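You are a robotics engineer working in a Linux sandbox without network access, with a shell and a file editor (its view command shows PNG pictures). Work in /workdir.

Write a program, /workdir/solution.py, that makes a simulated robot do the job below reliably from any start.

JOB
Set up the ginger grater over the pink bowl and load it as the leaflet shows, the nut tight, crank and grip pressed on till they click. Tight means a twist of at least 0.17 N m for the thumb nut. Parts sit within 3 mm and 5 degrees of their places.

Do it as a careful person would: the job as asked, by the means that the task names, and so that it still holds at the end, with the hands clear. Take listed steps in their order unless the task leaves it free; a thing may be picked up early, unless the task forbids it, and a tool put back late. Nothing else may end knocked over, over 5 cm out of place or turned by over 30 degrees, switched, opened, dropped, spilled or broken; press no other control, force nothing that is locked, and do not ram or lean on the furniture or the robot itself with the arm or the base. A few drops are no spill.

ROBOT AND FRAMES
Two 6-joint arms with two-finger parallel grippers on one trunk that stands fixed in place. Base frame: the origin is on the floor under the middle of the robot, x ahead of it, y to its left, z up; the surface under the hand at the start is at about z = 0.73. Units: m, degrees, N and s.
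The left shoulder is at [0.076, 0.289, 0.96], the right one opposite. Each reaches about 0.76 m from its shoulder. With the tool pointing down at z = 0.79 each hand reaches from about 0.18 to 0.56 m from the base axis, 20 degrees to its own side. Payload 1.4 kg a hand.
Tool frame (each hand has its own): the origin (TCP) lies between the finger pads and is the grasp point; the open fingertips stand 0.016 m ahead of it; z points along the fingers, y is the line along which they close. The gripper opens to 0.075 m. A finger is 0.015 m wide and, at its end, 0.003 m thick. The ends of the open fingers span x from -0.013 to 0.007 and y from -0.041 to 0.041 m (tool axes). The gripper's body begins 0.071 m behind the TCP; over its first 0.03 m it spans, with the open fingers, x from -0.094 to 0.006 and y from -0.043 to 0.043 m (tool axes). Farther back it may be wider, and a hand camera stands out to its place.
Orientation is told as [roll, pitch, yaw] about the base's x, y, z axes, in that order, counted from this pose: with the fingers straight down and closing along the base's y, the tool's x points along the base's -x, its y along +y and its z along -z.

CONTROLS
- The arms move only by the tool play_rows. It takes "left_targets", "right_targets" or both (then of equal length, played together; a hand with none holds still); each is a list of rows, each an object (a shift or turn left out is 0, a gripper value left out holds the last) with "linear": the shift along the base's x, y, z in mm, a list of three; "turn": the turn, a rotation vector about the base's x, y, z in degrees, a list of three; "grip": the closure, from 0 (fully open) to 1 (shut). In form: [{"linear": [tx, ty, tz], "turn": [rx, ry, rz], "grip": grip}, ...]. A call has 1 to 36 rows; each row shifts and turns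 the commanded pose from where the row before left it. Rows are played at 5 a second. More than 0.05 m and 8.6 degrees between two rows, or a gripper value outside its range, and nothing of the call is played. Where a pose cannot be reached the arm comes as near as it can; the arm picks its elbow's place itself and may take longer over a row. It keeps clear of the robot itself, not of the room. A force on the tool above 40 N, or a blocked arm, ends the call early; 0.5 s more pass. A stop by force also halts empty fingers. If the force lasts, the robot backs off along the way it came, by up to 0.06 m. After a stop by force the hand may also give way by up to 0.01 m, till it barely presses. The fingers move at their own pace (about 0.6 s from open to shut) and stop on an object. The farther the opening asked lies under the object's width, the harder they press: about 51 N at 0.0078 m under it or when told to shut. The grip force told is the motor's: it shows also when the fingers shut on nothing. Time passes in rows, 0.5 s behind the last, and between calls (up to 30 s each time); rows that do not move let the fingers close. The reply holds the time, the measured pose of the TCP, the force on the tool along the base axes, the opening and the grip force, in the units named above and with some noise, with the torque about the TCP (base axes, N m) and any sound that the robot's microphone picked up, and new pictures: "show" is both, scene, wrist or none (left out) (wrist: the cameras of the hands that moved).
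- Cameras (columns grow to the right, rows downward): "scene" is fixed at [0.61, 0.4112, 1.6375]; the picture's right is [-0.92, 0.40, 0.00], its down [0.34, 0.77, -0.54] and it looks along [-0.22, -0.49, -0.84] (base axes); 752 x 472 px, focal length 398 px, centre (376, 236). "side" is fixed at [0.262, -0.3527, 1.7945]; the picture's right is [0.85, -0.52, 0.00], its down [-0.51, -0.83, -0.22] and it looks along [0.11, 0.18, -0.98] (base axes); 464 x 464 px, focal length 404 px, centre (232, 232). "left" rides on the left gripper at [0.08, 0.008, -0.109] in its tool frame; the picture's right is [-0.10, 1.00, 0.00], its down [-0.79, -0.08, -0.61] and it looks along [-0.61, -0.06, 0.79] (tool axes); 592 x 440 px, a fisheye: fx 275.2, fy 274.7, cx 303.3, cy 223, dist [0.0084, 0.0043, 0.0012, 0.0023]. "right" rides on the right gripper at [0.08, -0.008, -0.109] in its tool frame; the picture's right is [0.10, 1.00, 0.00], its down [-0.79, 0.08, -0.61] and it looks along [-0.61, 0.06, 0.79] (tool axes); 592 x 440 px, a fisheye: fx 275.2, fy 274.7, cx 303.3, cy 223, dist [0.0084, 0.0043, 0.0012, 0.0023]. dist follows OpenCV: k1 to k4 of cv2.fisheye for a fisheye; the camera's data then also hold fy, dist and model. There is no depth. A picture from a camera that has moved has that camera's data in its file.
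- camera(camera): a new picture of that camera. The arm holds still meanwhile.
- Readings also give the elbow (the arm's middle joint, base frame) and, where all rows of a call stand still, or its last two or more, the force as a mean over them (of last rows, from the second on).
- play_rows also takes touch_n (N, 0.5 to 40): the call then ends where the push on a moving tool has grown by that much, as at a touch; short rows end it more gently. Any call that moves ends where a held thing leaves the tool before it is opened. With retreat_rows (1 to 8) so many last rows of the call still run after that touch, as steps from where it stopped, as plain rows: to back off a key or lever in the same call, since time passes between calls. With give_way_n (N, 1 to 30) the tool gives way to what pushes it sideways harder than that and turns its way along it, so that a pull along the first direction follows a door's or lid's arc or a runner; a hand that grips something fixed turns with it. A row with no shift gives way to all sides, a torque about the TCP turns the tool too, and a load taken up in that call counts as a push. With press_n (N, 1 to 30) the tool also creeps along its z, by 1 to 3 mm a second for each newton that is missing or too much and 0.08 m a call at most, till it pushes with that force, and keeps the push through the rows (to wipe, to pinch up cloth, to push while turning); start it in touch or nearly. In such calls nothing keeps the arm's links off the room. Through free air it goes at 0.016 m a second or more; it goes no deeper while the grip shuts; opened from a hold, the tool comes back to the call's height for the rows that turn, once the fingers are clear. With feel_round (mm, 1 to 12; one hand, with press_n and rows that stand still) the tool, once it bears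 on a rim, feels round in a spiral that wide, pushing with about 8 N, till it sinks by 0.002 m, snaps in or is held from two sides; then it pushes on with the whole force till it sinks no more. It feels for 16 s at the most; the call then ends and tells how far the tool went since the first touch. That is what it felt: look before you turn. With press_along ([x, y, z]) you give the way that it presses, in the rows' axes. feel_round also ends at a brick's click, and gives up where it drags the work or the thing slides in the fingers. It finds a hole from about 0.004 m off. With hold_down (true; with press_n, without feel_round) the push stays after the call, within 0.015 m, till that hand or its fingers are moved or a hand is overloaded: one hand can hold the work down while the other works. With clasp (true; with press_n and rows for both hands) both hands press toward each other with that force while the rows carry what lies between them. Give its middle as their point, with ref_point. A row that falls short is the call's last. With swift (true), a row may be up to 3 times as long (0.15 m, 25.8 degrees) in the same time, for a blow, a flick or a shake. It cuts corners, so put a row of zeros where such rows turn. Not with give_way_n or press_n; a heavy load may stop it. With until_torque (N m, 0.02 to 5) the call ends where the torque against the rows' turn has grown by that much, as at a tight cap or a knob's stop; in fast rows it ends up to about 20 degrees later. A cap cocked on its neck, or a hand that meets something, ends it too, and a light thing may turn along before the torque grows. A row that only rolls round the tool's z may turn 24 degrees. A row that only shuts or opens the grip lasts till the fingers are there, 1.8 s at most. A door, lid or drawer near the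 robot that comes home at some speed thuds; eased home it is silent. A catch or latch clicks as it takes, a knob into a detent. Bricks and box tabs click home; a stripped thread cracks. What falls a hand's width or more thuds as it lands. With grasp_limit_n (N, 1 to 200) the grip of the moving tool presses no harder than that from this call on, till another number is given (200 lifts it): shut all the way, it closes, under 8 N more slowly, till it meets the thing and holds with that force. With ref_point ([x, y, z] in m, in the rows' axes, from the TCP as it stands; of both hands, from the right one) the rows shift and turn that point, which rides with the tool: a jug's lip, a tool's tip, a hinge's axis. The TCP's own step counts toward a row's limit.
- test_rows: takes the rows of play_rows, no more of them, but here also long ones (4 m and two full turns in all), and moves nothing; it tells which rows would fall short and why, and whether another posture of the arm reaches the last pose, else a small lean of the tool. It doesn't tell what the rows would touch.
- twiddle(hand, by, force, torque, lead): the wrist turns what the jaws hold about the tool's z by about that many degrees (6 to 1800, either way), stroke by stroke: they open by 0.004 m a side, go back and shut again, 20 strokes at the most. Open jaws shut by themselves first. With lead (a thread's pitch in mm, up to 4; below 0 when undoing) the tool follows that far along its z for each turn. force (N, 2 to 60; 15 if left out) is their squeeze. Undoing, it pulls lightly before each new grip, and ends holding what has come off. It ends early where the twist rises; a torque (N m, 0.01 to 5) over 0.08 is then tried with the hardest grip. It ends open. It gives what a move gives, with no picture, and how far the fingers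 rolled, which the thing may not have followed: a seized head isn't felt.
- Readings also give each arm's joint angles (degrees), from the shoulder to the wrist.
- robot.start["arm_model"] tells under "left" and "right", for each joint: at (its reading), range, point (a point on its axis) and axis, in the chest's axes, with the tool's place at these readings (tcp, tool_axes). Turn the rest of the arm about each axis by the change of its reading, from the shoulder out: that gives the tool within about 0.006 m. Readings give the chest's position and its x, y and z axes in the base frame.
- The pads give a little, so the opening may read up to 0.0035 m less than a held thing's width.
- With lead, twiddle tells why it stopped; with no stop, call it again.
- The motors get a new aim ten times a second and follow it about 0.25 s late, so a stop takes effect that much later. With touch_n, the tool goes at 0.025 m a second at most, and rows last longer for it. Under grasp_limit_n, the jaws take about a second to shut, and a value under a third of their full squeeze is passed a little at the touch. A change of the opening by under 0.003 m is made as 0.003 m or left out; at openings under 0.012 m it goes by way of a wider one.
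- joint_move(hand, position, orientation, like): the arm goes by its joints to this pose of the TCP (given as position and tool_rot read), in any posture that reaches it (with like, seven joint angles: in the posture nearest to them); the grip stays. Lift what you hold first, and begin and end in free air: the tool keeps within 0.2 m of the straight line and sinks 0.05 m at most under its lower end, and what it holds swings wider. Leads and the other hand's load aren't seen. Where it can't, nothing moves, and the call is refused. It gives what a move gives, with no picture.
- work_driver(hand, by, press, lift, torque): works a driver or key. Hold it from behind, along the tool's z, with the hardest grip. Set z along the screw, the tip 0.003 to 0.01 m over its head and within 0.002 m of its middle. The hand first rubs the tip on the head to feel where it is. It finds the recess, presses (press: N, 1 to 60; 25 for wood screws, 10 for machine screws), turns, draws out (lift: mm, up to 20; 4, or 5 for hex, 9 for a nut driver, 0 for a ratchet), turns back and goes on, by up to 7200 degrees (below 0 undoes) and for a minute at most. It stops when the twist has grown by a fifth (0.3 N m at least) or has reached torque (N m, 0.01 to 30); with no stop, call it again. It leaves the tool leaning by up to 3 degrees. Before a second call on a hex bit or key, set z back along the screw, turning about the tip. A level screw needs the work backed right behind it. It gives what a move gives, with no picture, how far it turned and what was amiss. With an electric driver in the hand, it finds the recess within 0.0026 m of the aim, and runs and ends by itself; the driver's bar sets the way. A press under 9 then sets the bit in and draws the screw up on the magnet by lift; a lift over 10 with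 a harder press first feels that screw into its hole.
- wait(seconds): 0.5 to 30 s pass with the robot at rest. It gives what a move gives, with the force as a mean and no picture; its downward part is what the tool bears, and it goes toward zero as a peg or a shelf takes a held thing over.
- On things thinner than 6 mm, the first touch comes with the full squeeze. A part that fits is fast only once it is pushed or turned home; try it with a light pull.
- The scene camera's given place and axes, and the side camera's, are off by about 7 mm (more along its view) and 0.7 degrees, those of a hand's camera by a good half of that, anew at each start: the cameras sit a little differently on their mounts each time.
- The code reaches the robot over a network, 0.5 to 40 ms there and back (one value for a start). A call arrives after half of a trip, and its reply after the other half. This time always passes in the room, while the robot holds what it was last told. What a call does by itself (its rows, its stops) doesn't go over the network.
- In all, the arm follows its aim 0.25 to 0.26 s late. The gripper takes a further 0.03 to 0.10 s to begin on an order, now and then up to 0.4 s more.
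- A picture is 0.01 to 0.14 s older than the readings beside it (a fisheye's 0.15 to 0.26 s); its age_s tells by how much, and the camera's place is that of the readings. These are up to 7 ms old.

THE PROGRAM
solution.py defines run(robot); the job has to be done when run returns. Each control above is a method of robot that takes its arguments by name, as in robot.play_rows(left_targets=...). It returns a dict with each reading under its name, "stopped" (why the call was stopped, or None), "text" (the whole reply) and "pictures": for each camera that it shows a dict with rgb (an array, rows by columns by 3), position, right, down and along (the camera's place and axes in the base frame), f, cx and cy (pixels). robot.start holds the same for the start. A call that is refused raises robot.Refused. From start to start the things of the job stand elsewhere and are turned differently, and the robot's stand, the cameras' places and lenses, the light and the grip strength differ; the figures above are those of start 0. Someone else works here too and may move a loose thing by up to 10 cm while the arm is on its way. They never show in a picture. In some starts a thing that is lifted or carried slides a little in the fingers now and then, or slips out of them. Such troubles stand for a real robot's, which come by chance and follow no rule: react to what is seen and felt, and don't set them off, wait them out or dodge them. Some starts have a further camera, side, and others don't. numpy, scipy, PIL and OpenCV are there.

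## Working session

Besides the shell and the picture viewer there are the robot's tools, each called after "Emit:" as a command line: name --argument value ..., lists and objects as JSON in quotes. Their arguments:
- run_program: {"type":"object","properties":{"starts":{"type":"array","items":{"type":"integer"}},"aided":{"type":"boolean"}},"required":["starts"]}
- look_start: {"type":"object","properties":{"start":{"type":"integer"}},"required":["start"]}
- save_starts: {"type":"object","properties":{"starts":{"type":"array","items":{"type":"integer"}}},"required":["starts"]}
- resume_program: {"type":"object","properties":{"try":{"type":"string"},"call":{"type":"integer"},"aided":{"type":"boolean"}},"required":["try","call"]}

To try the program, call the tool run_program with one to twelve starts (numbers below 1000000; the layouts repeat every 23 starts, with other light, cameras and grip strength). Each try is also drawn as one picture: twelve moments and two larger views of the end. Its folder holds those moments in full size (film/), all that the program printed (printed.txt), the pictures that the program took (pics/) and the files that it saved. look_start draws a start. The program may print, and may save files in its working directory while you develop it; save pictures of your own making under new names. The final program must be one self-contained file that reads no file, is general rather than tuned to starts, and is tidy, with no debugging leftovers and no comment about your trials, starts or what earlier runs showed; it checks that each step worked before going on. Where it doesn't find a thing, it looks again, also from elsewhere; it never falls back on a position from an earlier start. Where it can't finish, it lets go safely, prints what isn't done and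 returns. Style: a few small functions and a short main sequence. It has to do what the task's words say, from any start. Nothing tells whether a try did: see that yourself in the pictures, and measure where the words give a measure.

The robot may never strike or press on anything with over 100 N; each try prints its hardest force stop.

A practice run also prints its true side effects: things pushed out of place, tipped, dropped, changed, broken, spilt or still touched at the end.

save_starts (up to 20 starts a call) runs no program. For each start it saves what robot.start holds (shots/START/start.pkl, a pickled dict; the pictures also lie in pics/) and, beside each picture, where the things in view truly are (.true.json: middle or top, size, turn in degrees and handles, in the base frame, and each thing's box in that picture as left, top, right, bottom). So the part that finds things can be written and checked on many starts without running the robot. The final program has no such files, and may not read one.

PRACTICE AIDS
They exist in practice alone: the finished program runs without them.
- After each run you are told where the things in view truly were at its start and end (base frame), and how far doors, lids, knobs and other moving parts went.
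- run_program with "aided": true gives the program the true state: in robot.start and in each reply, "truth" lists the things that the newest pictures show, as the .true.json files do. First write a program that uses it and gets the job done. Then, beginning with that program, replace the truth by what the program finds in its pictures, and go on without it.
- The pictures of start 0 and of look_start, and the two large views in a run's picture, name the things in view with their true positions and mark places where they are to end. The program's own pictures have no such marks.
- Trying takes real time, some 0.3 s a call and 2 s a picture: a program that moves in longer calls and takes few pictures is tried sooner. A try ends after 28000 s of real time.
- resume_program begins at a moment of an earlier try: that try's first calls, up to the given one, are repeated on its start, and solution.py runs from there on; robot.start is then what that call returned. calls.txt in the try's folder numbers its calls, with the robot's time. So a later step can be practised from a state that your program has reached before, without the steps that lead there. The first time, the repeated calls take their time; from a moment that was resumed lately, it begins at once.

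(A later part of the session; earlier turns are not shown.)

```bash
cd /workdir; ./L 055_start103 205 262 | grep -v 'see . \(base\|bowl\|drum\|cradle\|housing\|column\|pusher\|crank\|ginger\|second\|grip\|hopper\)' | head -60; ./S 055_start103 262 420 | grep -v 'inspect\|fetch' | head -50; cat dev/t_fall.py dev/t_fall2.py
```

```text
 0 STEP finding the parts
 210 see r nut 0.89 47 d [-0.2 -0.1 0.1 -0. 2.1 0.] sd 1.74
 210 > start_nut right _
 211 !! play_rows stopped in row 8 (right hand): the held thing left the tool; the commanded pose is now the measured one stopped in row 8 (right hand
 212 > lose nut
 212 SETBACK the nut slipped out of the fingers
 212 > let_go right
 215 > fetch nut _
 215 > inspect nut
 217 > scan _
 217 see r nut 0.78 42 d [0.3 0.1 0.2 0. -0.2 0.] sd 30.18
 217 > scan _
 217 see r nut 0.78 42 d [0.2 0.1 0.2 0. -0.2 0.] sd 1.16
 217 > find nut
 217 > inspect nut
 220 > scan _
 220 see r nut 0.75 58 d [-0.6 1.4 -0.7 -0.1 -0.1 -0.1] sd 1.42
 220 > pick right nut [-0.8 -3. 1.4 -9.8 12.8 74.5] 24.20
 223 see r nut 0.75 45 d [-1.9 0.8 -0.9 -0.1 -0.6 0.] sd 2.96
 225 see r nut 0.64 45 d [-0.2 1.1 -0.3 -0.3 0. 0.1] sd 1.25
 227 see r nut 0.79 68 d [0.1 0.9 -0.5 -0.2 0.1 0.] sd 1.18
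 233 see r nut 0.82 63 d [0.4 0.7 -1.9 2.8 -0.1 0.] sd 1.74
 233 > set_down right [532.8 -148.4 752.1 138.9 -76.3 7.5]
 236 see r nut 0.89 71 d [-0. 0. -0.2 0.1 0.2 0.] sd 0.91
 243 slid 5.29 of 16 F 3.32
 243 > let_go right _
 246 > inspect nut
 248 > scan _
 248 see r nut 0.75 52 d [3.7 5.6 -0.6 0.1 0.2 0.1] sd 8.71
 248 > find nut
 248 SETBACK no grasp suits the nut
 248 > fetch nut _
 248 > inspect nut
 250 > scan _
 250 see r nut 0.82 56 d [0.5 -0.5 -0. 0.1 0.1 0.] sd 0.84
 250 see r nut 0.82 56 d [0.1 -0.1 -0.1 0.1 0.1 0.] sd 0.74
 250 > find nut
 250 > pick right nut [0. 0. 1. 0. -0. 15.] 24.20
 254 see r nut 0.79 47 d [-1.6 -1.1 -0.1 0.1 0. -0.1] sd 5.44
 256 see r nut 0.82 62 d [-0.2 0.2 1.8 -0.2 0.2 -0.1] sd 1.83
 258 see r nut 0.82 72 d [-0.1 0.2 -0.5 -0.1 0.6 -0.] sd 1.24
 0 STEP finding the parts
 263 > set_down right [409.7 -453.5 752.1 136.9 -79.2 3.8]
 274 slid 6.08 of 16 F 6.87
 274 > let_go right _
 280 SETBACK no grasp suits the nut
 283 > pick right nut [-0. 0. 1. 0. -0. 105.] 24.20
 296 > set_down right [458.4 -216.5 752.1 -152.1 -45.6 -9.3]
 307 slid 5.40 of 16 F 5.26
 307 > let_go right _
 313 SETBACK no grasp suits the nut
 315 > pick right nut [-0. -0. 1. -0. -0. -135.] 24.20
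 331 > set_down right [532.7 -215.8 752.1 -106.3 134.2 32.1]
 340 slid 3.90 of 16 F 3.85
 340 > let_go right _
 345 SETBACK no grasp suits the nut
 347 SETBACK no grasp suits the nut
 349 > pick right nut [0. -0. 1. -0. -0. -15.] 24.20
 363 > set_down right [515. -97.8 752.1 -145.5 66.2 14.3]
 372 slid 4.19 of 16 F 3.37
 372 > let_go right _
 377 > pick right nut [0.9 0.5 1. 6.5 1.8 -149.9] 24.20
 392 > set_down right [479.2 -119.4 752.1 95.9 -145. 33.5]
 402 slid 7.20 of 16 F 4.67
 402 > let_go right _
 407 SETBACK no grasp suits the nut
 409 SETBACK no grasp suits the nut
 409 SNAP x cpu 188.03 t 616.70
 410 END cpu 188.06
exec(open('fake.py').read().split("if __name__=='__main__'")[0])
i=int(sys.argv[1]); w=full(i); _D.f=open(f'/tmp/fall{i}.txt','w'); import copy
for name,step,arg in steps(w):
    th=arg.thing if isinstance(arg,Seat) else dict(drum=w.drum,crank=w.crank,grip=w.grip).get(name,w.nut if 'nut' in name else None)
    if th and th is not w.second_ginger:
        snap(w,'s'); blob=base64.b64encode(zlib.compress(_D.snaps['s'][1])); out=[]
        for k,f in enumerate(th.kind.falls):
            if k<len(th.kind.rests) and th is not w.drum: continue
            P=free_spots(th)[0]; lay_down(th,on_table(*P[:2,3],np.random.uniform(0,360))@f); th.rests=th.kind.falls; n=open(_D.f.name).read().count('> set_down'); _D.tw=0
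            try: step(arg); r='ok'
            except Setback as e: r=str(e)[:14]
            out.append(f"{f[2,:3].round(1)}{r}{open(_D.f.name).read().count('> set_down')-n}".replace('  ',' '))
            G['photograph']=lambda a:a.lens; restore(w,blob)
        print(name,*out,flush=True)
    step(arg)
exec(open('fake.py').read().split("if __name__=='__main__'")[0])
w=full(1); _D.f=open('/tmp/fall.txt','w'); a=w.right
for t in w.things: t.known=0.
for th in (w.column,w.nut,w.housing,w.crank,w.grip,w.hopper,w.ginger,w.pusher):
    K=th.kind; yaws=np.arange(0,360,30); th.fallen=True
    ok=[np.isfinite(grasp_costs(a,th,on_table(430,-250,yaws)@f,LIFT)).any(1) for f in K.falls]
    home=np.isfinite(grasp_costs(a,th,(on_table(430,-250,yaws)[:,None]@shift(z=3)@turn('x',10)@turn('z',np.arange(0,360,90))@K.rests[0]).reshape(-1,4,4),LIFT)).any((0,1))|ok[0].any(0)
    print(th.name,*[f"{f[2,:3].round(1)} lift {o.any(1).sum()} home {(o&home).any(1).sum()} other {max((o&p.any(0)).any(1).sum() for p in ok if p is not o)} |".replace('  ',' ') for f,o in list(zip(K.falls,ok))[len(K.rests):]])
```

```bash
cd /workdir/dev; python3 t_fall2.py; cat fake.py; cat ../src/15_kinematics.py
```

```text
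column [-1. 0. -0.] lift 12 home 8 other 7 | [-0. -0.9 -0.5] lift 12 home 0 other 6 | [ 1. 0. -0.] lift 12 home 7 other 7 | [-0.  0.8 -0.7] lift 12 home 0 other 8 | [-0. 0. -1.] lift 12 home 0 other 9 |
nut [-1. 0. 0.] lift 12 home 7 other 7 | [ 0. 0. -1.] lift 12 home 0 other 0 |
housing [-1. 0. 0.] lift 12 home 10 other 10 | [-0. -1.  0.2] lift 12 home 6 other 9 | [1. 0. 0.] lift 12 home 10 other 10 | [-0.  1.  0.2] lift 12 home 6 other 9 | [-0. 0. -1.] lift 12 home 0 other 7 |
crank [0. 0. 1.] lift 12 home 10 other 0 | [ 0.2 -0. -1. ] lift 0 home 0 other 0 |
grip [0. 0. 1.] lift 12 home 12 other 12 |
hopper [-1. 0. 0.] lift 12 home 8 other 7 | [-0. -1. 0.] lift 12 home 8 other 7 |
ginger [-1. 0. 0.] lift 12 home 7 other 7 |
pusher [-1. 0. 0.] lift 12 home 8 other 7 | [-0. -1. 0.] lift 12 home 8 other 7 |
"""Offline: an ideal robot and ideal sight, to test the planning on all layouts."""
exec(open('t_lay.py').read().split("if __name__")[0])
exec(open('m.py').read().split('_attempt,_steps')[0])
G=globals()
def _play(paths,**o):
    for a,p in paths.items():
        assert np.isfinite(p).all()
        a.aim=p[-1]; a.read=np.clip(p[-1],LOWEST-1,HIGHEST+1); a.correct(0); _D.n+=1
        if slack(p[-1])<-1: log('LIMIT',a,p[-1])
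def _jaws(a,width,squeeze=200): a.width=float(min(width,75)) if width else getattr(a,'want',0); _D.n+=1
def _take(a,th,g,width): a.want=width; _th(a,th,g,width)
_th=take_hold
def _inspect(th):
    w,spot=th.world,th.middle
    arm=min(w.arms,key=lambda arm:(arm.busy,norm(spot-SHOULDER[arm.side]))); rest(arm.other)
    point_camera(arm,spot,[th],unit(w.chance.normal(EYE[:2,:3],0.5)),150+norm(th.shape.half)); th.known=3.; th.lead=1.
def _slide2(a,way,length,push,stride=4):
    if (length,push)==(16,2): length=5
    if (length,push)==(35,2): length=26
    if (length,push) in((7,2),(15,2)): return 0.
    if (length,push)==(20,6): length=1
    if push and a.held and length>4 and push!=1: length-=4*(push!=2)
    drive({a:a.joints_for(shift(*way*length)@a.pose)}); return length
def _haul(a,moves,way):
    for m in moves[-1:]: drive({a:a.joints_for(shift(*m)@a.pose)})
def _twist(a,axis,angle,push,stride=8):
    _o['twist'](a,axis,angle,0,stride); _D.tw=getattr(_D,'tw',0)+max(angle,0); return 1. if _D.tw>300 else 0.
_pc=press_crank
def _press(a,c): a.want=0; a.world.clicked=True; _pc(a,c)
_bg=best_grasp
def _best(a,th,kind,*p):
    if kind is GRIP_CLAMP: a.world.clicked=True
    return _bg(a,th,kind,*p)
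def _angle(w):
    point_camera(w.right,w.crank.pose[:3,3],[w.crank],w.crank.pose[:3,:2].T,170)
    if not w.grip.fitted: return 0
    a=yaw_of(inv(w.crank.pose)@turn('y',90)); w.drum.place=w.drum.place@turn('z',-a); _D.ca=getattr(_D,'ca',0)+1
    return (28,-28,0)[(_D.ca-1)%3]
def _survey(w):
    for a in w.arms: rest(a)
G.update(play=_play,set_jaws=_jaws,take_hold=_take,inspect=_inspect,slide=_slide2,haul=_haul,twist=_twist,press_crank=_press,best_grasp=_best,crank_angle=_angle,survey=_survey,look=lambda *a:True,make_sure=lambda *a:None,spot_ginger=lambda g:g.put(g.parent,ginger_place(g.place[0,3]),spread(0)))
def one(i,seed=0):
    w=full(i); w.chance=np.random.default_rng(seed); _D.f=open(f'/tmp/fake{i}.txt','w'); _D.n=0; _D.tw=0; _D.ca=0; _D.depth=0; t0=time.time(); out=[]
    for name,step,arg in steps(w):
        log('STEP',name)
        for k in range(3):
            try: step(arg); break
            except Setback as e:
                out.append(f'{name}: {e}'); free_hands([w.right] if name in ("crank","grip") and w.crank.fitted else w.arms)
        else: out.append('FAILED'); break
    L=open(f'/tmp/fake{i}.txt').read()
    print(i,'calls',_D.n,'drags',L.count('> drag'),'downs',L.count('> set_down'),'lim',L.count('LIMIT'),'site',w.base.pose[:2,3].round(),yaw_of(w.base.pose).round(),f'{time.time()-t0:.0f}s',list(dict.fromkeys(out)),flush=True)
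    return w
if __name__=='__main__':
    for i in map(int,sys.argv[1:]): one(i,int(os.environ.get('SEED',0)))
# ---------------------------------------------------------------- the arms' geometry

SHOULDER = {"left": np.array([60.0, 300, 960]), "right": np.array([60.0, -300, 960])}
LOWEST, HIGHEST = np.array([-110, -60, 24, -86, -84, -116]), np.array([110, 114, 165, 86, 84, 116])
STIFFNESS = np.radians([86, 86, 86, 10.8, 10.8, 10.8]) * 1000


def links(side, joints):
    """The frames of the six links and of the tool."""
    a = np.moveaxis(joints, -1, 0)
    steps = [shift(*SHOULDER[side]) @ turn("z", a[0]), shift(20) @ turn("y", a[1]), shift(z=264) @ turn("y", a[2] - 90),
             shift(245, 0, 60) @ turn("y", a[3]), shift(74) @ turn("z", a[4]), turn("x", a[5]),
             turn("y", 90) @ shift(44, 0, 166.3)]
    return list(itertools.accumulate(steps, np.matmul))


def joints_for(side, tool):
    """The joint angles for tool poses, whatever their limits; the elbow comes out straight where the arm is too short."""
    wrist = tool[..., :3, 3] - tool[..., :3, :3] @ (44, 0, 166.3) - SHOULDER[side]
    heading = np.arctan2(wrist[..., 1], wrist[..., 0])
    ahead = np.cos(heading) * tool[..., 0, 2] + np.sin(heading) * tool[..., 1, 2]
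    aside = np.cos(heading)[..., None] * tool[..., 1, :3] - np.sin(heading)[..., None] * tool[..., 0, :3]
    pitch = np.arctan2(-tool[..., 2, 2], ahead)
    out, up = norm(wrist[..., :2]) - 20 - 74 * np.cos(pitch), wrist[..., 2] + 74 * np.sin(pitch)
    upper, fore = 264, math.hypot(245, 60)
    bend = np.arccos(np.clip((out ** 2 + up ** 2 - upper ** 2 - fore ** 2) / (2 * upper * fore), -1, 1))
    lean = np.arctan2(out, up) - np.arctan2(fore * np.sin(bend), upper + fore * np.cos(bend))
    elbow = bend + math.atan2(60, 245)
    return np.degrees(np.stack([heading, lean, elbow, pitch - lean - elbow + np.pi / 2,
                                np.arcsin(np.clip(aside[..., 2], -1, 1)), np.arctan2(aside[..., 0], aside[..., 1])], -1))


def slack(joints):
    """How far the joints are from their nearest limit."""
    return np.minimum(joints - LOWEST, HIGHEST - joints).min(-1)


def joint_slopes(side, joints):
    """The tool's step, in its own axes, for a degree of each joint."""
    *frames, tool = links(side, joints)
    return np.array([carry(inv(tool) @ frame)[:, axis] for frame, axis in zip(frames, (5, 4, 4, 4, 5, 3))]).T
```

```bash
cd /workdir/dev; cp -r ../src ../old/src_055; python3 - <<'E'
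from sub import *
sub('65','''def travel(arm, goal):
''','''def travel(arm, goal):
    if arm.busy and not arm.held:
        raise Blocked(f"the {arm.side} hand holds on to something")
''')
redef('70','lay_on_ray','''
def lay_on_ray(thing, eye, ray, stance, point):
    """The pose on the table in which a point of a thing in the given stance lies on a camera's ray.
    What has been dropped may lie on the base instead."""
    point, ray, base = at(stance, point), eye[:3, :3] @ ray, thing.world.base
    low, high = (eye[:3, 3] + ray * (floor + point[2] - eye[2, 3]) / min(ray[2], -0.1) for floor in (TABLE, TABLE + 18))
    on_base = thing.dropped and base.known and (abs(at(inv(base.pose), high)[:2]) < base.shape.half[:2]).all()
    return shift(*(high if on_base else low) - point) @ stance


def perched(thing, pose):
    return at(pose, thing.shape.corners)[:, 2].min() > TABLE + 8
''')
sub('70','''    found = fit(view, [(shape, EYE)], inv(eye) @ pose, matrix @ spread(5, 5, 5, 2, 2, 10) @ matrix.T, inv(eye) @ pose, 8)
''','''    doubt = matrix @ (spread(5, 5, 5, 2, 2, 10) + ASKEW * perched(thing, pose)) @ matrix.T
    found = fit(view, [(shape, EYE)], inv(eye) @ pose, doubt, inv(eye) @ pose, 8)
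''')
sub('70',"lay_on_ray(eye, unit(","lay_on_ray(thing, eye, unit(")
sub('70',"lay_on_ray(eye, ray, turn(","lay_on_ray(thing, eye, ray, turn(")
sub('70',"    thing.loosen(spread(doubt, doubt, 0.3, 0.5, 0.5, doubt / 2))","    thing.loosen(spread(doubt, doubt, 0.3, 0.5, 0.5, doubt / 2) + ASKEW * perched(thing, pose))")
sub('50','''HELD, LYING, SWUNG = spread(3, 3, 6, 6, 6, 6), spread(6, 6, 0.3, 0.5, 0.5, 8), spread(0.3, 0.3, 2, 1, 1, 10)
''','''HELD, LYING = spread(3, 3, 6, 6, 6, 6), spread(6, 6, 0.3, 0.5, 0.5, 8)
SWUNG, ASKEW = spread(0.3, 0.3, 2, 1, 1, 10), spread(0, 0, 4, 9, 9, 0)
''')
sub('50','''    def in_own_axes(self''','''    @property
    def dropped(self):
        return self.rests is self.kind.falls

    def in_own_axes(self''')
sub('70',"any(t.rests is t.kind.falls for t in world.loose)","any(t.dropped for t in world.loose)")
redef('70','blank_known','''
def blank_known(view):
    """Takes the colour out of whatever in a picture is accounted for, so that a thing that has fallen against it stands out."""
    world, masks = view.camera.world, np.zeros(view.tints.shape, np.uint8)
    for thing in sorted((t for t in world.things if t.known >= 1 and not t.dropped), key=lambda t: (t is world.cradle, -norm(t.shape.half))):
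        if thing is world.cradle or thing.fitted or observe(view, thing).score > SEEN or thing is world.base:
            corners = at(inv(view.camera.pose) @ thing.pose, thing.shape.corners)
            if corners[:, 2].min() > 0 and thing.kind is not HOPPER:
                for tint in {RED: [RED], PINK: [PINK]}.get(thing.shape.tint, [TAN, DARK, GLASS]):
                    cv2.fillConvexPoly(masks[tint], cv2.convexHull(view.project(corners).round().astype(np.int32)), 1)
    view.tints *= [1 - cv2.dilate(mask, np.ones((3, 3))) for mask in masks]
''')
sub('70','''                    yield photograph(arm)
''','''                    yield photograph(arm)
            for _ in range(2 * any(t.dropped for t in world.loose)):
                with contextlib.suppress(Setback):
                    yield close_look(arm, world.base)
''')
sub('70','''def inspect(thing):''','''def close_look(arm, thing):
    rest(arm.other)
    point_camera(arm, thing.middle, [thing], unit(arm.world.chance.normal(EYE[:2, :3], 0.5)), 150 + norm(thing.shape.half))
    return photograph(arm)


def inspect(thing):''')
sub('70','''    arm = nearest_arm(thing)
    rest(arm.other)
    point_camera(arm, spot, [thing], unit(world.chance.normal(EYE[:2, :3], 0.5)), 150 + norm(thing.shape.half))
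    view, thing.known = photograph(arm), 0.01
''','''    view, thing.known = close_look(nearest_arm(thing), thing), 0.01
''')
sub('30',"(24.2, pinch((0, 0, 13), bite=4, tilts=range(30, 331, 5)))], ROUND)","(24.2, pinch((0, 0, 13), bite=4, tilts=[*range(30, 90, 5), *range(275, 335, 5)])),\n            (24.2, pinch((0, 0, 9.5), bite=3, tilts=range(90, 271, 5)))], ROUND)")
sub('67','''def next_hop(''','''def at_rest(thing, pose):
    return on_table(*pose[:2, 3]) @ stance_near(thing.kind.falls, pose)[1]


def spot_costs(arms, thing, spots):
    """How awkward it is to lift a thing, by arm, spot and grasp."""
    return np.hstack([[grasp_costs(arm, thing, some, LIFT).min(1) for arm in arms] for some in np.array_split(spots, 1 + len(spots) // 5)])


def next_hop(''')
sub('67','''        there = np.hstack([[grasp_costs(arm, thing, some, LIFT).min(1) for arm in arms] for some in np.array_split(spots, 1 + len(spots) // 5)])
''','''        down = spot_costs(arms, thing, spots)
        up = spot_costs(arms, thing, [at_rest(thing, spot) for spot in spots]) if thing.fallen else down
''')
sub('67',"via = there + (there + ahead","via = down + (up + ahead")
sub('75',"lay_down(thing, on_table(*thing.pose[:2, 3]) @ stance_near(thing.kind.falls, pose)[1], 8)","lay_down(thing, at_rest(thing, shift(*(thing.pose - pose)[:3, 3]) @ pose), 8)")
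E
python3 t_fall2.py | grep nut; cd ..; for p in bowl column housing drum crank hopper pusher; do echo -n "$p: "; for d in runs/05[45]_start*; do awk -v p="STEP $p" '/STEP/{f=0} index($0,p){f=1} f' $d/log.txt | sed 's/  */ /g; s/\[ /[/g' | grep -A1 '> confirm' | grep miss | head -1 | awk '{printf "%s ",$5}'; done; echo; done; tail -25 dev/hooks.py
```

```text
nut [-1. 0. 0.] lift 12 home 7 other 7 | [ 0. 0. -1.] lift 12 home 0 other 12 |
bowl: -1. -0.3 0.2 -0.2 -0.5 -0.9 -0.9 -0.6 -0. -0.7 -2. -0.6 -1.4 -0.1 -1.6 -0.6 0.1 -0.2 -0.8 
column: -0.2 -0. 0.5 0.5 0.1 0.4 0.1 -0.3 -0.6 0.5 -0.1 -0.7 0.6 0.2 -0.3 0.4 -1. 0.1 -0.3 
housing: 0.4 1. -0. -0. -0.6 -0.1 -0.9 0.5 -0. 0.4 0. -0.6 1.2 0.7 0. 0.1 0.9 
drum: -0.9 5.9 -0.8 4.5 -0.8 5.6 -0.1 -1.5 -0.1 -1.3 -1.1 0.8 -1.7 -2.2 -2.6 -1.3 -0.5 
crank: 2.2 1.9 2.8 3.6 1.8 1.2 2.9 1.4 1.2 4. 1.7 2.1 1.6 2.9 1. 2.3 1.8 
hopper: 0.1 -0.4 -0.2 -0.6 0.7 -0.4 -0. -0.5 0.2 0.5 -0.2 1.1 -0.5 0.5 -1. 0.3 
pusher: -0.6 0.3 0.5 0.5 -0. 0.3 -0.1 2.7 -0.4 -0.1 -0.8 1. -2.1 0.2 0.2 
    return run
for _n in 'take_hold pick let_go fetch enter insert travel set_jaws confirm frame_mouth inspect find scan set_down press_crank drag clear_away put_aside start_nut tighten back_drum lose rake'.split(): _trace(_n)
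for _n in 'twist crank_angle'.split(): _trace(_n,True)
_haul0=haul
def haul(arm,moves,way):
    _D.hauling=1; p=arm.pose
    try: _haul0(arm,moves,way)
    finally: _D.hauling=0; log('hauled',(arm.pose-p)[:3,3],'of',moves[-1],'align',abs(arm.pose[:3,1]@way),'w',arm.width,'F',wrench(arm)[:3])
_slide=slide
def slide(arm,way,length,push,*a,**k):
    r=_slide(arm,way,length,push,*a,**k); log('slid',r,'of',length,'F',wrench(arm)[:3]@way); return r
_miss=Seat.miss.fget
def _lmiss(s):
    m=_miss(s)
    if getattr(_D,'mn',0)!=_D.n: log('miss',m)
    _D.mn=_D.n; return m
Seat.miss=property(_lmiss)
def wrench(a):
    T=links(a.side,a.read)[-1]; J=np.kron(np.eye(2),T[:3,:3])@joint_slopes(a.side,a.read); J[:3]=np.degrees(J[:3])
    return np.linalg.solve(J.T,STIFFNESS*(a.aim-a.read))/np.repeat([1,100],3)
_ease=ease
def ease(arm,aim,pace):
    try: _ease(arm,aim,pace)
    finally:
        if norm(arm.push)>4: log('LAG',arm.push)
```

```bash
cd /workdir/dev; python3 - <<'E'
from sub import *
sub('75','''def insert(arm, seat):''','''def wobble(arm, seat):
    """Frees a thing that jams on its way in, and keeps the push on it meanwhile."""
    sides = turn("z", np.arange(13) * 60)
    goals = arm.joints_for(seat.over(seat.miss[2], sides @ turn("x", [2] * 12 + [0]) @ inv(sides)))
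    play({arm: arm.aim + goals - goals[-1]})


def insert(arm, seat):''')
sub('75','''    if seat.miss[2] > seat.short + 4:
''','''    if seat.miss[2] > max(2.5, seat.depth / 8):
        wobble(arm, seat)
    if seat.miss[2] > seat.short + 4:
''')
sub('hooks.py',"lose rake'","lose rake wobble'")
E
cat > md.py <<'E'
E
cat m.py | sed 's/^run=harness(run)//' > md.py; cat >> md.py <<'E'
# my own test drops: the jaws are opened in mid-carry
_PARTS=dict(bowl=.3,column=.3,nut=.8,housing=.3,drum=.3,crank=.4,grip=.5,hopper=.5,ginger=.5,second_ginger=.5,pusher=.7)
_travel,_ga=travel,_Spy.__getattr__
_D.fuse=None
def travel(arm,goal):
    if arm.held and arm.held.name in _D.todo:
        _D.todo.remove(arm.held.name); _D.fuse=[arm,int(_D.rng.integers(2,16))]
        try:
            _travel(arm,goal); _D.fuse[1]=0; drive({arm:arm.aim})
        finally: _D.fuse=None
    else: _travel(arm,goal)
def _get(s,k):
    f=_ga(s,k)
    def g(**kw):
        if _D.fuse and k=='play_rows':
            arm,n=_D.fuse; rows=kw[arm.side+'_targets']
            if n<len(rows):
                rows+=[{} for _ in range(n+9-len(rows))]; rows[n]['grip']=max(1-(arm.width+14)/75,0); rows[n+4]['grip']=1.; log('DROP',arm.held,n); _D.fuse=None
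            else: _D.fuse[1]-=len(rows)
        return f(**kw)
    return g
_Spy.__getattr__=_get
_st,_at=steps,attempt
def steps(w):
    _D.rng=np.random.default_rng(int(w.reply['pictures']['scene']['rgb'].sum())); _D.todo={n for n,p in _PARTS.items() if _D.rng.random()<p}; log('TODO',*_D.todo)
    return _st(w)
def attempt(w,name,step,arg):
    ok=_at(w,name,step,arg)
    if not ok: print('FAILED',name)
    return ok or name=='thumb nut'
_seen=set(); _print=print
def print(*a):
    if a not in _seen: _print(*a)
    _seen.add(a)
run=harness(run)
E
grep -n "def inv\|^inv\|import" ../src/10*; ./F 3 7; python3 build.py md
```

```text
2:import contextlib
3:import functools
4:import itertools
5:import math
7:import cv2
8:import numpy as np
9:from scipy.sparse.csgraph import dijkstra
10:from scipy.spatial import ConvexHull
11:from scipy.spatial.distance import cdist
42:inv = np.linalg.inv
7 calls 483 drags 2 downs 2 lim 0 site [429.  23.] -101.0 33s []
3 calls 575 drags 5 downs 5 lim 0 site [438. -54.] -120.0 49s []
```

Emit:
run_program --starts '[200,201,202,203,204,205,206,207]' --aided true

```text
start 200: the program ran to its end; ended at 2710 s after 1841 calls; force stops 0; side effects: rotary ginger1 on the floor; picture: runs/056_start200/film.png
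truly, at the start (base frame, m): grater base middle [0.484, -0.047, 0.745], turned 44.0 degrees; catch bowl middle [0.529, 0.176, 0.76], turned -6.0 degrees; grater column middle [0.365, -0.483, 0.765], turned -26.0 degrees; drum housing middle [0.634, -0.313, 0.778], turned 67.0 degrees; grating drum middle [0.4, 0.175, 0.764], turned 89.0 degrees; feed hopper middle [0.371, -0.24, 0.758], turned 3.0 degrees; ginger chunk middle [0.463, 0.394, 0.748], turned 107.0 degrees; ginger chunk middle [0.319, 0.124, 0.748], turned -106.0 degrees; pusher middle [0.463, -0.373, 0.764], turned -152.0 degrees; thumb nut middle [0.528, -0.38, 0.739], turned -138.0 degrees; grater crank middle [0.586, -0.595, 0.74], turned -78.0 degrees; crank grip middle [0.558, -0.27, 0.742], turned -89.0 degrees; drum cradle middle [0.4, 0.185, 0.742], turned -92.0 degrees
truly, at the end (base frame, m): grater base middle [0.382, -0.025, 0.745], turned -97.0 degrees; catch bowl middle [0.388, 0.013, 0.774], turned -15.0 degrees; grater column middle [0.363, -0.083, 0.779], turned -97.0 degrees; drum housing middle [0.375, -0.08, 0.844], turned -97.0 degrees; grating drum middle [0.376, -0.076, 0.847], turned 173.0 degrees; feed hopper middle [0.376, -0.079, 0.907], turned 83.0 degrees; ginger chunk middle [0.463, 0.394, 0.748], turned 107.0 degrees; ginger chunk middle [-0.052, 0.308, 0.018], turned 138.0 degrees; pusher middle [0.463, -0.373, 0.764], turned -152.0 degrees; thumb nut middle [0.323, -0.078, 0.76], turned -67.0 degrees; grater crank middle [0.367, -0.136, 0.821], turned 175.0 degrees; crank grip middle [0.363, -0.151, 0.792], turned 173.0 degrees; drum cradle middle [0.4, 0.184, 0.742], turned -91.0 degrees
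thumb nut: the nut slipped out of the fingers
grip: the grip slipped out of the fingers
first ginger: the ginger slipped out of the fingers
first ginger: not found: ginger
FAILED first ginger
Not done: first ginger, second ginger, pusher

start 201: the program ran to its end; ended at 1474 s after 926 calls; force stops 0; side effects: none; picture: runs/056_start201/film.png
truly, at the start (base frame, m): grater base middle [0.58, 0.055, 0.745], turned 33.0 degrees; catch bowl middle [0.553, 0.39, 0.76], turned 89.0 degrees; grater column middle [0.381, -0.352, 0.765], turned -62.0 degrees; drum housing middle [0.655, -0.125, 0.778], turned -84.0 degrees; grating drum middle [0.399, 0.312, 0.764], turned 71.0 degrees; feed hopper middle [0.531, -0.121, 0.758], turned 170.0 degrees; ginger chunk middle [0.472, 0.527, 0.748], turned -168.0 degrees; ginger chunk middle [0.428, 0.417, 0.748], turned -170.0 degrees; pusher middle [0.373, -0.239, 0.764], turned 116.0 degrees; thumb nut middle [0.571, -0.43, 0.739], turned 42.0 degrees; grater crank middle [0.363, 0.056, 0.74], turned 157.0 degrees; crank grip middle [0.37, -0.081, 0.742], turned 97.0 degrees; drum cradle middle [0.402, 0.321, 0.742], turned -109.0 degrees
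truly, at the end (base frame, m): grater base middle [0.402, 0.075, 0.745], turned -95.0 degrees; catch bowl middle [0.406, 0.115, 0.774], turned 76.0 degrees; grater column middle [0.385, 0.017, 0.779], turned -95.0 degrees; drum housing middle [0.53, -0.053, 0.76], turned -137.0 degrees; grating drum middle [0.399, 0.311, 0.764], turned 68.0 degrees; feed hopper middle [0.531, -0.123, 0.758], turned 169.0 degrees; ginger chunk middle [0.472, 0.527, 0.748], turned -168.0 degrees; ginger chunk middle [0.521, 0.241, 0.742], turned 144.0 degrees; pusher middle [0.373, -0.239, 0.764], turned 116.0 degrees; thumb nut middle [0.345, 0.02, 0.76], turned -87.0 degrees; grater crank middle [0.504, -0.244, 0.74], turned 34.0 degrees; crank grip middle [0.382, -0.163, 0.742], turned 82.0 degrees; drum cradle middle [0.402, 0.321, 0.742], turned -109.0 degrees
setting the base in reach: the crank slipped out of the fingers
setting the base in reach: a move was stopped: stopped in row 5 (right hand): the held thing left the tool; the commanded pose is now the measured one
setting the base in reach: the base is not where it was
bowl: the bowl slipped out of the fingers
thumb nut: the nut slipped out of the fingers
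housing: the housing slipped out of the fingers
housing: no grasp suits the housing
housing: the housing is not where it was
FAILED housing
Not done: housing, drum, crank, grip, letting the crank hang, hopper, first ginger, second ginger, pusher

start 202: the program ran to its end; ended at 2024 s after 1717 calls; force stops 0; side effects: none; picture: runs/056_start202/film.png
truly, at the start (base frame, m): grater base middle [0.567, 0.038, 0.745], turned 84.0 degrees; catch bowl middle [0.468, 0.241, 0.76], turned 104.0 degrees; grater column middle [0.467, -0.174, 0.765], turned 178.0 degrees; drum housing middle [0.562, -0.192, 0.778], turned -53.0 degrees; grating drum middle [0.3, 0.147, 0.764], turned 75.0 degrees; feed hopper middle [0.348, -0.215, 0.758], turned 173.0 degrees; ginger chunk middle [0.45, 0.476, 0.748], turned -124.0 degrees; ginger chunk middle [0.349, 0.506, 0.748], turned 148.0 degrees; pusher middle [0.621, -0.315, 0.764], turned -43.0 degrees; thumb nut middle [0.407, -0.043, 0.739], turned -77.0 degrees; grater crank middle [0.33, -0.065, 0.74], turned -132.0 degrees; crank grip middle [0.514, -0.404, 0.742], turned 61.0 degrees; drum cradle middle [0.303, 0.156, 0.742], turned -105.0 degrees
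truly, at the end (base frame, m): grater base middle [0.404, 0.044, 0.745], turned -112.0 degrees; catch bowl middle [0.414, 0.086, 0.776], turned 72.0 degrees; grater column middle [0.49, -0.076, 0.765], turned -11.0 degrees; drum housing middle [0.562, -0.192, 0.778], turned -53.0 degrees; grating drum middle [0.3, 0.147, 0.764], turned 75.0 degrees; feed hopper middle [0.348, -0.215, 0.758], turned 173.0 degrees; ginger chunk middle [0.45, 0.476, 0.748], turned -124.0 degrees; ginger chunk middle [0.349, 0.506, 0.748], turned 148.0 degrees; pusher middle [0.621, -0.315, 0.764], turned -43.0 degrees; thumb nut middle [0.371, -0.001, 0.753], turned 12.0 degrees; grater crank middle [0.466, -0.308, 0.74], turned 165.0 degrees; crank grip middle [0.514, -0.404, 0.742], turned 61.0 degrees; drum cradle middle [0.303, 0.156, 0.742], turned -105.0 degrees
setting the base in reach: the crank slipped out of the fingers
setting the base in reach: the nut slipped out of the fingers
column: the column does not go in
column: the right camera finds no place to look from
FAILED column
Not done: column, thumb nut, housing, drum, crank, grip, letting the crank hang, hopper, first ginger, second ginger, pusher

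start 203: the program ran to its end; ended at 1781 s after 1345 calls; force stops 0; side effects: none; picture: runs/056_start203/film.png
truly, at the start (base frame, m): grater base middle [0.422, -0.044, 0.745], turned 4.0 degrees; catch bowl middle [0.578, 0.127, 0.76], turned 168.0 degrees; grater column middle [0.312, -0.368, 0.765], turned 74.0 degrees; drum housing middle [0.621, -0.024, 0.778], turned 141.0 degrees; grating drum middle [0.312, 0.133, 0.764], turned 74.0 degrees; feed hopper middle [0.548, -0.26, 0.758], turned 52.0 degrees; ginger chunk middle [0.678, 0.285, 0.748], turned -171.0 degrees; ginger chunk middle [0.613, 0.381, 0.748], turned 154.0 degrees; pusher middle [0.659, -0.377, 0.764], turned 49.0 degrees; thumb nut middle [0.418, -0.252, 0.739], turned -25.0 degrees; grater crank middle [0.347, -0.164, 0.74], turned 171.0 degrees; crank grip middle [0.462, -0.336, 0.742], turned -41.0 degrees; drum cradle middle [0.315, 0.142, 0.742], turned -106.0 degrees
truly, at the end (base frame, m): grater base middle [0.365, -0.053, 0.745], turned -108.0 degrees; catch bowl middle [0.376, -0.016, 0.774], turned 159.0 degrees; grater column middle [0.335, -0.107, 0.779], turned -108.0 degrees; drum housing middle [0.347, -0.105, 0.844], turned -109.0 degrees; grating drum middle [0.348, -0.101, 0.847], turned 161.0 degrees; feed hopper middle [0.348, -0.103, 0.907], turned 72.0 degrees; ginger chunk middle [0.354, -0.088, 0.89], turned 80.0 degrees; ginger chunk middle [0.344, -0.116, 0.89], turned 109.0 degrees; pusher middle [0.349, -0.103, 0.942], turned 71.0 degrees; thumb nut middle [0.297, -0.094, 0.76], turned 110.0 degrees; grater crank middle [0.327, -0.157, 0.821], turned 164.0 degrees; crank grip middle [0.319, -0.171, 0.793], turned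 -19.0 degrees; drum cradle middle [0.315, 0.142, 0.742], turned -106.0 degrees
bowl: the bowl is not where it was
hopper: the hopper slid in the fingers
first ginger: the ginger slipped out of the fingers
The grater is set up and loaded.

start 204: the program ran to its end; ended at 2666 s after 1162 calls; force stops 0; side effects: none; picture: runs/056_start204/film.png
truly, at the start (base frame, m): grater base middle [0.478, -0.023, 0.745], turned -99.0 degrees; catch bowl middle [0.651, 0.141, 0.76], turned -89.0 degrees; grater column middle [0.395, -0.372, 0.765], turned 150.0 degrees; drum housing middle [0.502, -0.23, 0.778], turned -22.0 degrees; grating drum middle [0.367, 0.224, 0.764], turned 108.0 degrees; feed hopper middle [0.593, -0.354, 0.758], turned 13.0 degrees; ginger chunk middle [0.544, 0.408, 0.748], turned 89.0 degrees; ginger chunk middle [0.554, 0.207, 0.748], turned -13.0 degrees; pusher middle [0.5, -0.328, 0.764], turned -70.0 degrees; thumb nut middle [0.545, -0.483, 0.739], turned 17.0 degrees; grater crank middle [0.644, 0.018, 0.74], turned -111.0 degrees; crank grip middle [0.674, -0.348, 0.742], turned -26.0 degrees; drum cradle middle [0.364, 0.233, 0.742], turned -72.0 degrees
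truly, at the end (base frame, m): grater base middle [0.424, -0.047, 0.745], turned -127.0 degrees; catch bowl middle [0.448, -0.017, 0.774], turned 178.0 degrees; grater column middle [0.38, -0.088, 0.779], turned -127.0 degrees; drum housing middle [0.392, -0.09, 0.845], turned -128.0 degrees; grating drum middle [0.436, -0.026, 0.796], turned 152.0 degrees; feed hopper middle [0.593, -0.354, 0.758], turned 13.0 degrees; ginger chunk middle [0.544, 0.408, 0.748], turned 89.0 degrees; ginger chunk middle [0.554, 0.207, 0.748], turned -13.0 degrees; pusher middle [0.5, -0.328, 0.764], turned -70.0 degrees; thumb nut middle [0.86, -0.21, 0.745], turned 88.0 degrees; grater crank middle [0.424, 0.155, 0.74], turned 30.0 degrees; crank grip middle [0.565, -0.074, 0.742], turned -122.0 degrees; drum cradle middle [0.365, 0.235, 0.742], turned -71.0 degrees
setting the base in reach: the crank slipped out of the fingers
setting the base in reach: the fingers did not close on the crank
thumb nut: the nut slipped out of the fingers
thumb nut: not found: nut
FAILED thumb nut
crank: the right hand met something
crank: the right arm was held up
crank: a move was stopped: stopped in row 5 (right hand): the arm was blocked (forearm on something outside); the commanded pose is now the measured one
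FAILED crank
Not done: crank, grip, letting the crank hang, hopper, first ginger, second ginger, pusher

start 205: the program ran to its end; ended at 2130 s after 1524 calls; force stops 0; side effects: none; picture: runs/056_start205/film.png
truly, at the start (base frame, m): grater base middle [0.552, 0.015, 0.745], turned -74.0 degrees; catch bowl middle [0.474, 0.266, 0.76], turned 166.0 degrees; grater column middle [0.517, -0.198, 0.765], turned -78.0 degrees; drum housing middle [0.395, -0.273, 0.778], turned 159.0 degrees; grating drum middle [0.306, 0.158, 0.764], turned 101.0 degrees; feed hopper middle [0.585, -0.391, 0.758], turned 70.0 degrees; ginger chunk middle [0.275, 0.333, 0.748], turned -165.0 degrees; ginger chunk middle [0.63, 0.198, 0.748], turned -43.0 degrees; pusher middle [0.312, -0.431, 0.764], turned 5.0 degrees; thumb nut middle [0.343, -0.074, 0.739], turned 154.0 degrees; grater crank middle [0.641, -0.295, 0.74], turned 63.0 degrees; crank grip middle [0.379, -0.183, 0.742], turned 48.0 degrees; drum cradle middle [0.304, 0.167, 0.742], turned -79.0 degrees
truly, at the end (base frame, m): grater base middle [0.426, 0.024, 0.745], turned -119.0 degrees; catch bowl middle [0.445, 0.058, 0.774], turned 141.0 degrees; grater column middle [0.386, -0.023, 0.779], turned -119.0 degrees; drum housing middle [0.398, -0.023, 0.844], turned -117.0 degrees; grating drum middle [0.4, -0.02, 0.847], turned 153.0 degrees; feed hopper middle [0.399, -0.021, 0.907], turned 64.0 degrees; ginger chunk middle [0.405, -0.01, 0.89], turned 80.0 degrees; ginger chunk middle [0.392, -0.034, 0.89], turned -55.0 degrees; pusher middle [0.4, -0.022, 0.942], turned 64.0 degrees; thumb nut middle [0.351, -0.003, 0.76], turned 35.0 degrees; grater crank middle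 [0.371, -0.072, 0.821], turned 156.0 degrees; crank grip middle [0.361, -0.085, 0.793], turned -27.0 degrees; drum cradle middle [0.304, 0.167, 0.742], turned -79.0 degrees
setting the base in reach: the nut slipped out of the fingers
column: the column slid in the fingers
housing: a move was stopped: stopped in row 1 (right hand): the held thing left the tool; the commanded pose is now the measured one
crank: the hopper slipped out of the fingers
hopper: the hopper slid in the fingers
hopper: the hopper is not where it was
pusher: the pusher slipped out of the fingers
The grater is set up and loaded.

start 206: the program ran to its end; ended at 2259 s after 1366 calls; force stops 0; side effects: rotary grip on the floor; picture: runs/056_start206/film.png
truly, at the start (base frame, m): grater base middle [0.512, 0.019, 0.745], turned 115.0 degrees; catch bowl middle [0.529, 0.32, 0.76], turned -81.0 degrees; grater column middle [0.424, -0.284, 0.765], turned -122.0 degrees; drum housing middle [0.665, -0.446, 0.778], turned 174.0 degrees; grating drum middle [0.365, 0.291, 0.764], turned 58.0 degrees; feed hopper middle [0.661, -0.12, 0.758], turned -95.0 degrees; ginger chunk middle [0.395, 0.491, 0.748], turned -21.0 degrees; ginger chunk middle [0.685, 0.235, 0.748], turned -59.0 degrees; pusher middle [0.62, -0.231, 0.764], turned -101.0 degrees; thumb nut middle [0.558, -0.224, 0.739], turned -71.0 degrees; grater crank middle [0.341, 0.05, 0.74], turned 153.0 degrees; crank grip middle [0.559, -0.386, 0.742], turned 102.0 degrees; drum cradle middle [0.37, 0.299, 0.742], turned -122.0 degrees
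truly, at the end (base frame, m): grater base middle [0.436, -0.045, 0.745], turned -119.0 degrees; catch bowl middle [0.456, -0.011, 0.774], turned -121.0 degrees; grater column middle [0.396, -0.091, 0.779], turned -119.0 degrees; drum housing middle [0.408, -0.092, 0.844], turned -119.0 degrees; grating drum middle [0.41, -0.089, 0.847], turned 155.0 degrees; feed hopper middle [0.661, -0.12, 0.758], turned -95.0 degrees; ginger chunk middle [0.395, 0.491, 0.748], turned -21.0 degrees; ginger chunk middle [0.685, 0.235, 0.748], turned -59.0 degrees; pusher middle [0.62, -0.231, 0.764], turned -101.0 degrees; thumb nut middle [0.361, -0.071, 0.76], turned 160.0 degrees; grater crank middle [0.404, -0.154, 0.844], turned -29.0 degrees; crank grip middle [0.425, -0.119, 0.012], turned -69.0 degrees; drum cradle middle [0.37, 0.299, 0.742], turned -122.0 degrees
bowl: the bowl slipped out of the fingers
column: the column slipped out of the fingers
thumb nut: the nut slipped out of the fingers
grip: the grip slipped out of the fingers
grip: not found: grip
FAILED grip
Not done: grip, letting the crank hang, hopper, first ginger, second ginger, pusher

start 207: the program ran to its end; ended at 3803 s after 2064 calls; force stops 0; side effects: rotary nut on the floor; rotary housing was dropped, not set down; rotary column was dropped, not set down; rotary nut was dropped, not set down; picture: runs/056_start207/film.png
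truly, at the start (base frame, m): grater base middle [0.462, -0.01, 0.745], turned 8.0 degrees; catch bowl middle [0.605, 0.185, 0.76], turned 108.0 degrees; grater column middle [0.667, -0.059, 0.765], turned -173.0 degrees; drum housing middle [0.602, -0.198, 0.778], turned -95.0 degrees; grating drum middle [0.365, 0.166, 0.764], turned 98.0 degrees; feed hopper middle [0.52, -0.355, 0.758], turned 180.0 degrees; ginger chunk middle [0.449, 0.218, 0.748], turned 70.0 degrees; ginger chunk middle [0.487, 0.151, 0.748], turned -65.0 degrees; pusher middle [0.552, -0.424, 0.764], turned 57.0 degrees; thumb nut middle [0.477, -0.558, 0.739], turned -2.0 degrees; grater crank middle [0.435, -0.243, 0.74], turned 63.0 degrees; crank grip middle [0.386, -0.411, 0.742], turned 21.0 degrees; drum cradle middle [0.363, 0.175, 0.742], turned -82.0 degrees
truly, at the end (base frame, m): grater base middle [0.413, -0.041, 0.745], turned -99.0 degrees; catch bowl middle [0.419, -0.003, 0.775], turned 78.0 degrees; grater column middle [0.393, -0.099, 0.779], turned -99.0 degrees; drum housing middle [0.405, -0.095, 0.844], turned -99.0 degrees; grating drum middle [0.405, -0.092, 0.847], turned -99.0 degrees; feed hopper middle [0.554, -0.363, 0.758], turned -162.0 degrees; ginger chunk middle [0.449, 0.218, 0.748], turned 70.0 degrees; ginger chunk middle [0.487, 0.151, 0.748], turned -65.0 degrees; pusher middle [0.553, -0.428, 0.764], turned 51.0 degrees; thumb nut middle [0.954, 0.715, 0.013], turned 176.0 degrees; grater crank middle [0.441, -0.304, 0.74], turned -10.0 degrees; crank grip middle [0.386, -0.411, 0.742], turned 21.0 degrees; drum cradle middle [0.363, 0.175, 0.742], turned -82.0 degrees
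setting the base in reach: the crank slipped out of the fingers
column: the column slipped out of the fingers
column: the housing slipped out of the fingers
column: no grasp suits the column
thumb nut: the nut slipped out of the fingers
thumb nut: the nut is not where it was
thumb nut: not found: nut
thumb nut: the hopper slipped out of the fingers
FAILED thumb nut
housing: the housing slipped out of the fingers
housing: the right hand met something
housing: the housing lies the other way round
crank: the drum is not where it was
crank: the right hand met something
crank: the crank does not go in
FAILED crank
Not done: crank, grip, letting the crank hang, hopper, first ginger, second ginger, pusher
```

```bash
cd /workdir/dev; cat > t_drops.py <<'E'
from load import *
import re
for d in sorted(glob.glob('../runs/'+sys.argv[1])):
    R=pickle.load(open(d+'/rec.pkl','rb')); L=open(d+'/log.txt').read().split('\n')
    for i,l in enumerate(L):
        if ' DROP ' in l:
            n,_,name,row=l.split(); n=int(n); row=int(row)
            pre=[m for m in R[2] if m[0]<=n][-1]; P=links(pre[1],pre[5])[-1][:3,3]
            tr=[x for x in L[:i] if '> travel' in x][-1]; G=links(pre[1],np.array([float(x) for x in re.findall(r'-?\d+\.\d*',tr)]))[-1][:3,3]
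            nxt=[' '.join(x.split())[:46] for x in L[i+1:] if re.search(r'> (pick \w+ '+name+r'|rake)|SETBACK|STEP',x)][:3]
            print(d[-3:],n,name,row,P.round(),G.round(),nxt[1:])
E
python3 t_drops.py '056*'
```

```text
200 275 nut 6 [ 523. -379.  784.] [501.  43. 787.] ['284 > pick right nut [ 4.6 -4.6 -1.8 -35.2 14.', '317 > pick right nut [-12.2 0. 5.1 0. 70. -0. ']
200 992 grip 14 [ 558. -271.  785.] [ 418. -187.  850.] ['1003 > pick right grip [ 0. 5.2 20.4 107.3 -10', '1098 STEP letting the crank hang']
200 1199 ginger 2 [ 317.   81. 1029.] [ 376.  -93. 1004.] ['1298 SETBACK not found: ginger', '1387 SETBACK not found: ginger']
201 65 crank 5 [388. -46. 821.] [ 407. -144.  789.] ['81 > pick right crank [ 56. -2.3 36.8 -122. -1', '109 > pick right crank [ 54.5 8.2 34. 93.6 111']
201 336 bowl 2 [499. 409. 831.] [393. 169. 828.] ['345 > pick left bowl [-52.5 -30.3 59.9 87.8 15', '384 STEP column']
201 458 nut 13 [425. 433. 792.] [338.   7. 803.] ['482 > pick right nut [ -4.2 4.2 23.4 58. 140. ', '514 > pick left nut [ 0. 0. 22. 142.8 109.6 -0']
201 886 housing 3 [ 647. -158.  878.] [383.   2. 946.] ['907 SETBACK no grasp suits the housing', '909 SETBACK no grasp suits the housing']
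202 144 crank 9 [348. -36. 792.] [ 438. -309.  792.] ['190 > pick right crank [ 56. 0. 37. 163.1 76.1', '220 > pick right crank [ 56. 6.5 35.3 110.4 -1']
202 297 nut 7 [400. -48. 788.] [427. 186. 788.] ['356 STEP bowl', '397 STEP column']
203 978 hopper 3 [ 545. -262.  817.] [ 345. -105.  966.] ['982 SETBACK the hopper slipped out of the fing', '1000 > pick right hopper [ -0. -7.9 42.6 -61.9']
203 1103 ginger 12 [610. 381. 809.] [ 346. -107. 1007.] ['1121 > pick left ginger [-10.8 0. 38.8 163.1 -', '1152 > pick right ginger [ 0.7 2.7 44.9 128.8 ']
204 122 crank 3 [568.  51. 781.] [567. -88. 776.] ['136 > rake left crank', '163 > rake left crank']
204 326 nut 8 [ 545. -483.  781.] [364. -61. 795.] ['416 SETBACK not found: nut', '502 SETBACK not found: nut']
205 70 nut 2 [344. -80. 789.] [ 306. -174.  788.] ['105 > pick right nut [-11.6 0. 16.1 142.8 -0. ', '143 > pick right nut [-11.8 0. 4. 0. 65. 0. ] ']
205 902 hopper 0 [ 430. -374.  812.] [ 430. -376.  815.] ['1031 STEP grip', '1092 STEP letting the crank hang']
205 1449 pusher 12 [ 313. -419.  810.] [ 402.  -28. 1003.] ['1458 > rake right pusher', '1478 > pick right pusher [ -0. -6.9 44.8 -97.5']
206 150 bowl 6 [483. 294. 831.] [396.   5. 830.] ['159 > pick left bowl [-60.6 0. 59.9 123.1 123.', '197 STEP column']
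206 213 column 3 [ 433. -292.  810.] [406. -96. 827.] ['220 > pick right column [ -6.9 11. 44. 0. 120.', '249 > pick left column [ -2.7 11. 47.5 0. 160.']
206 312 nut 10 [ 559. -223.  786.] [364. -69. 804.] ['344 > pick right nut [-13. 0. 8.4 0. 85. -0. ]', '379 > pick right nut [ -9.8 0. 19.9 0. 125. -0']
206 985 grip 11 [ 562. -382.  787.] [ 410. -208.  864.] ['995 SETBACK the left hand holds on to somethin', '995 SETBACK the left hand holds on to somethin']
207 91 crank 4 [ 413. -265.  787.] [ 385. -251.  788.] ['140 > pick right crank [ -2.1 11.8 9. -10.7 12', '230 STEP bowl']
207 291 column 8 [668. -72. 798.] [ 405. -109.  817.] ['325 SETBACK the housing slipped out of the fin', '330 SETBACK no grasp suits the column']
207 323 housing 7 [ 561. -219.  865.] [ 464. -410.  865.] ['330 SETBACK no grasp suits the column', '390 STEP thumb nut']
207 407 nut 8 [ 474. -549.  778.] [543. 100. 780.] ['485 > pick left nut [-10.4 0. 19. 155.9 -0. 90', '488 SETBACK the nut is not where it was']
207 768 hopper 2 [ 518. -357.  812.] [ 471. -490.  813.] ['808 SETBACK the right arm was held up', '810 SETBACK a move was stopped: stopped in row']
```

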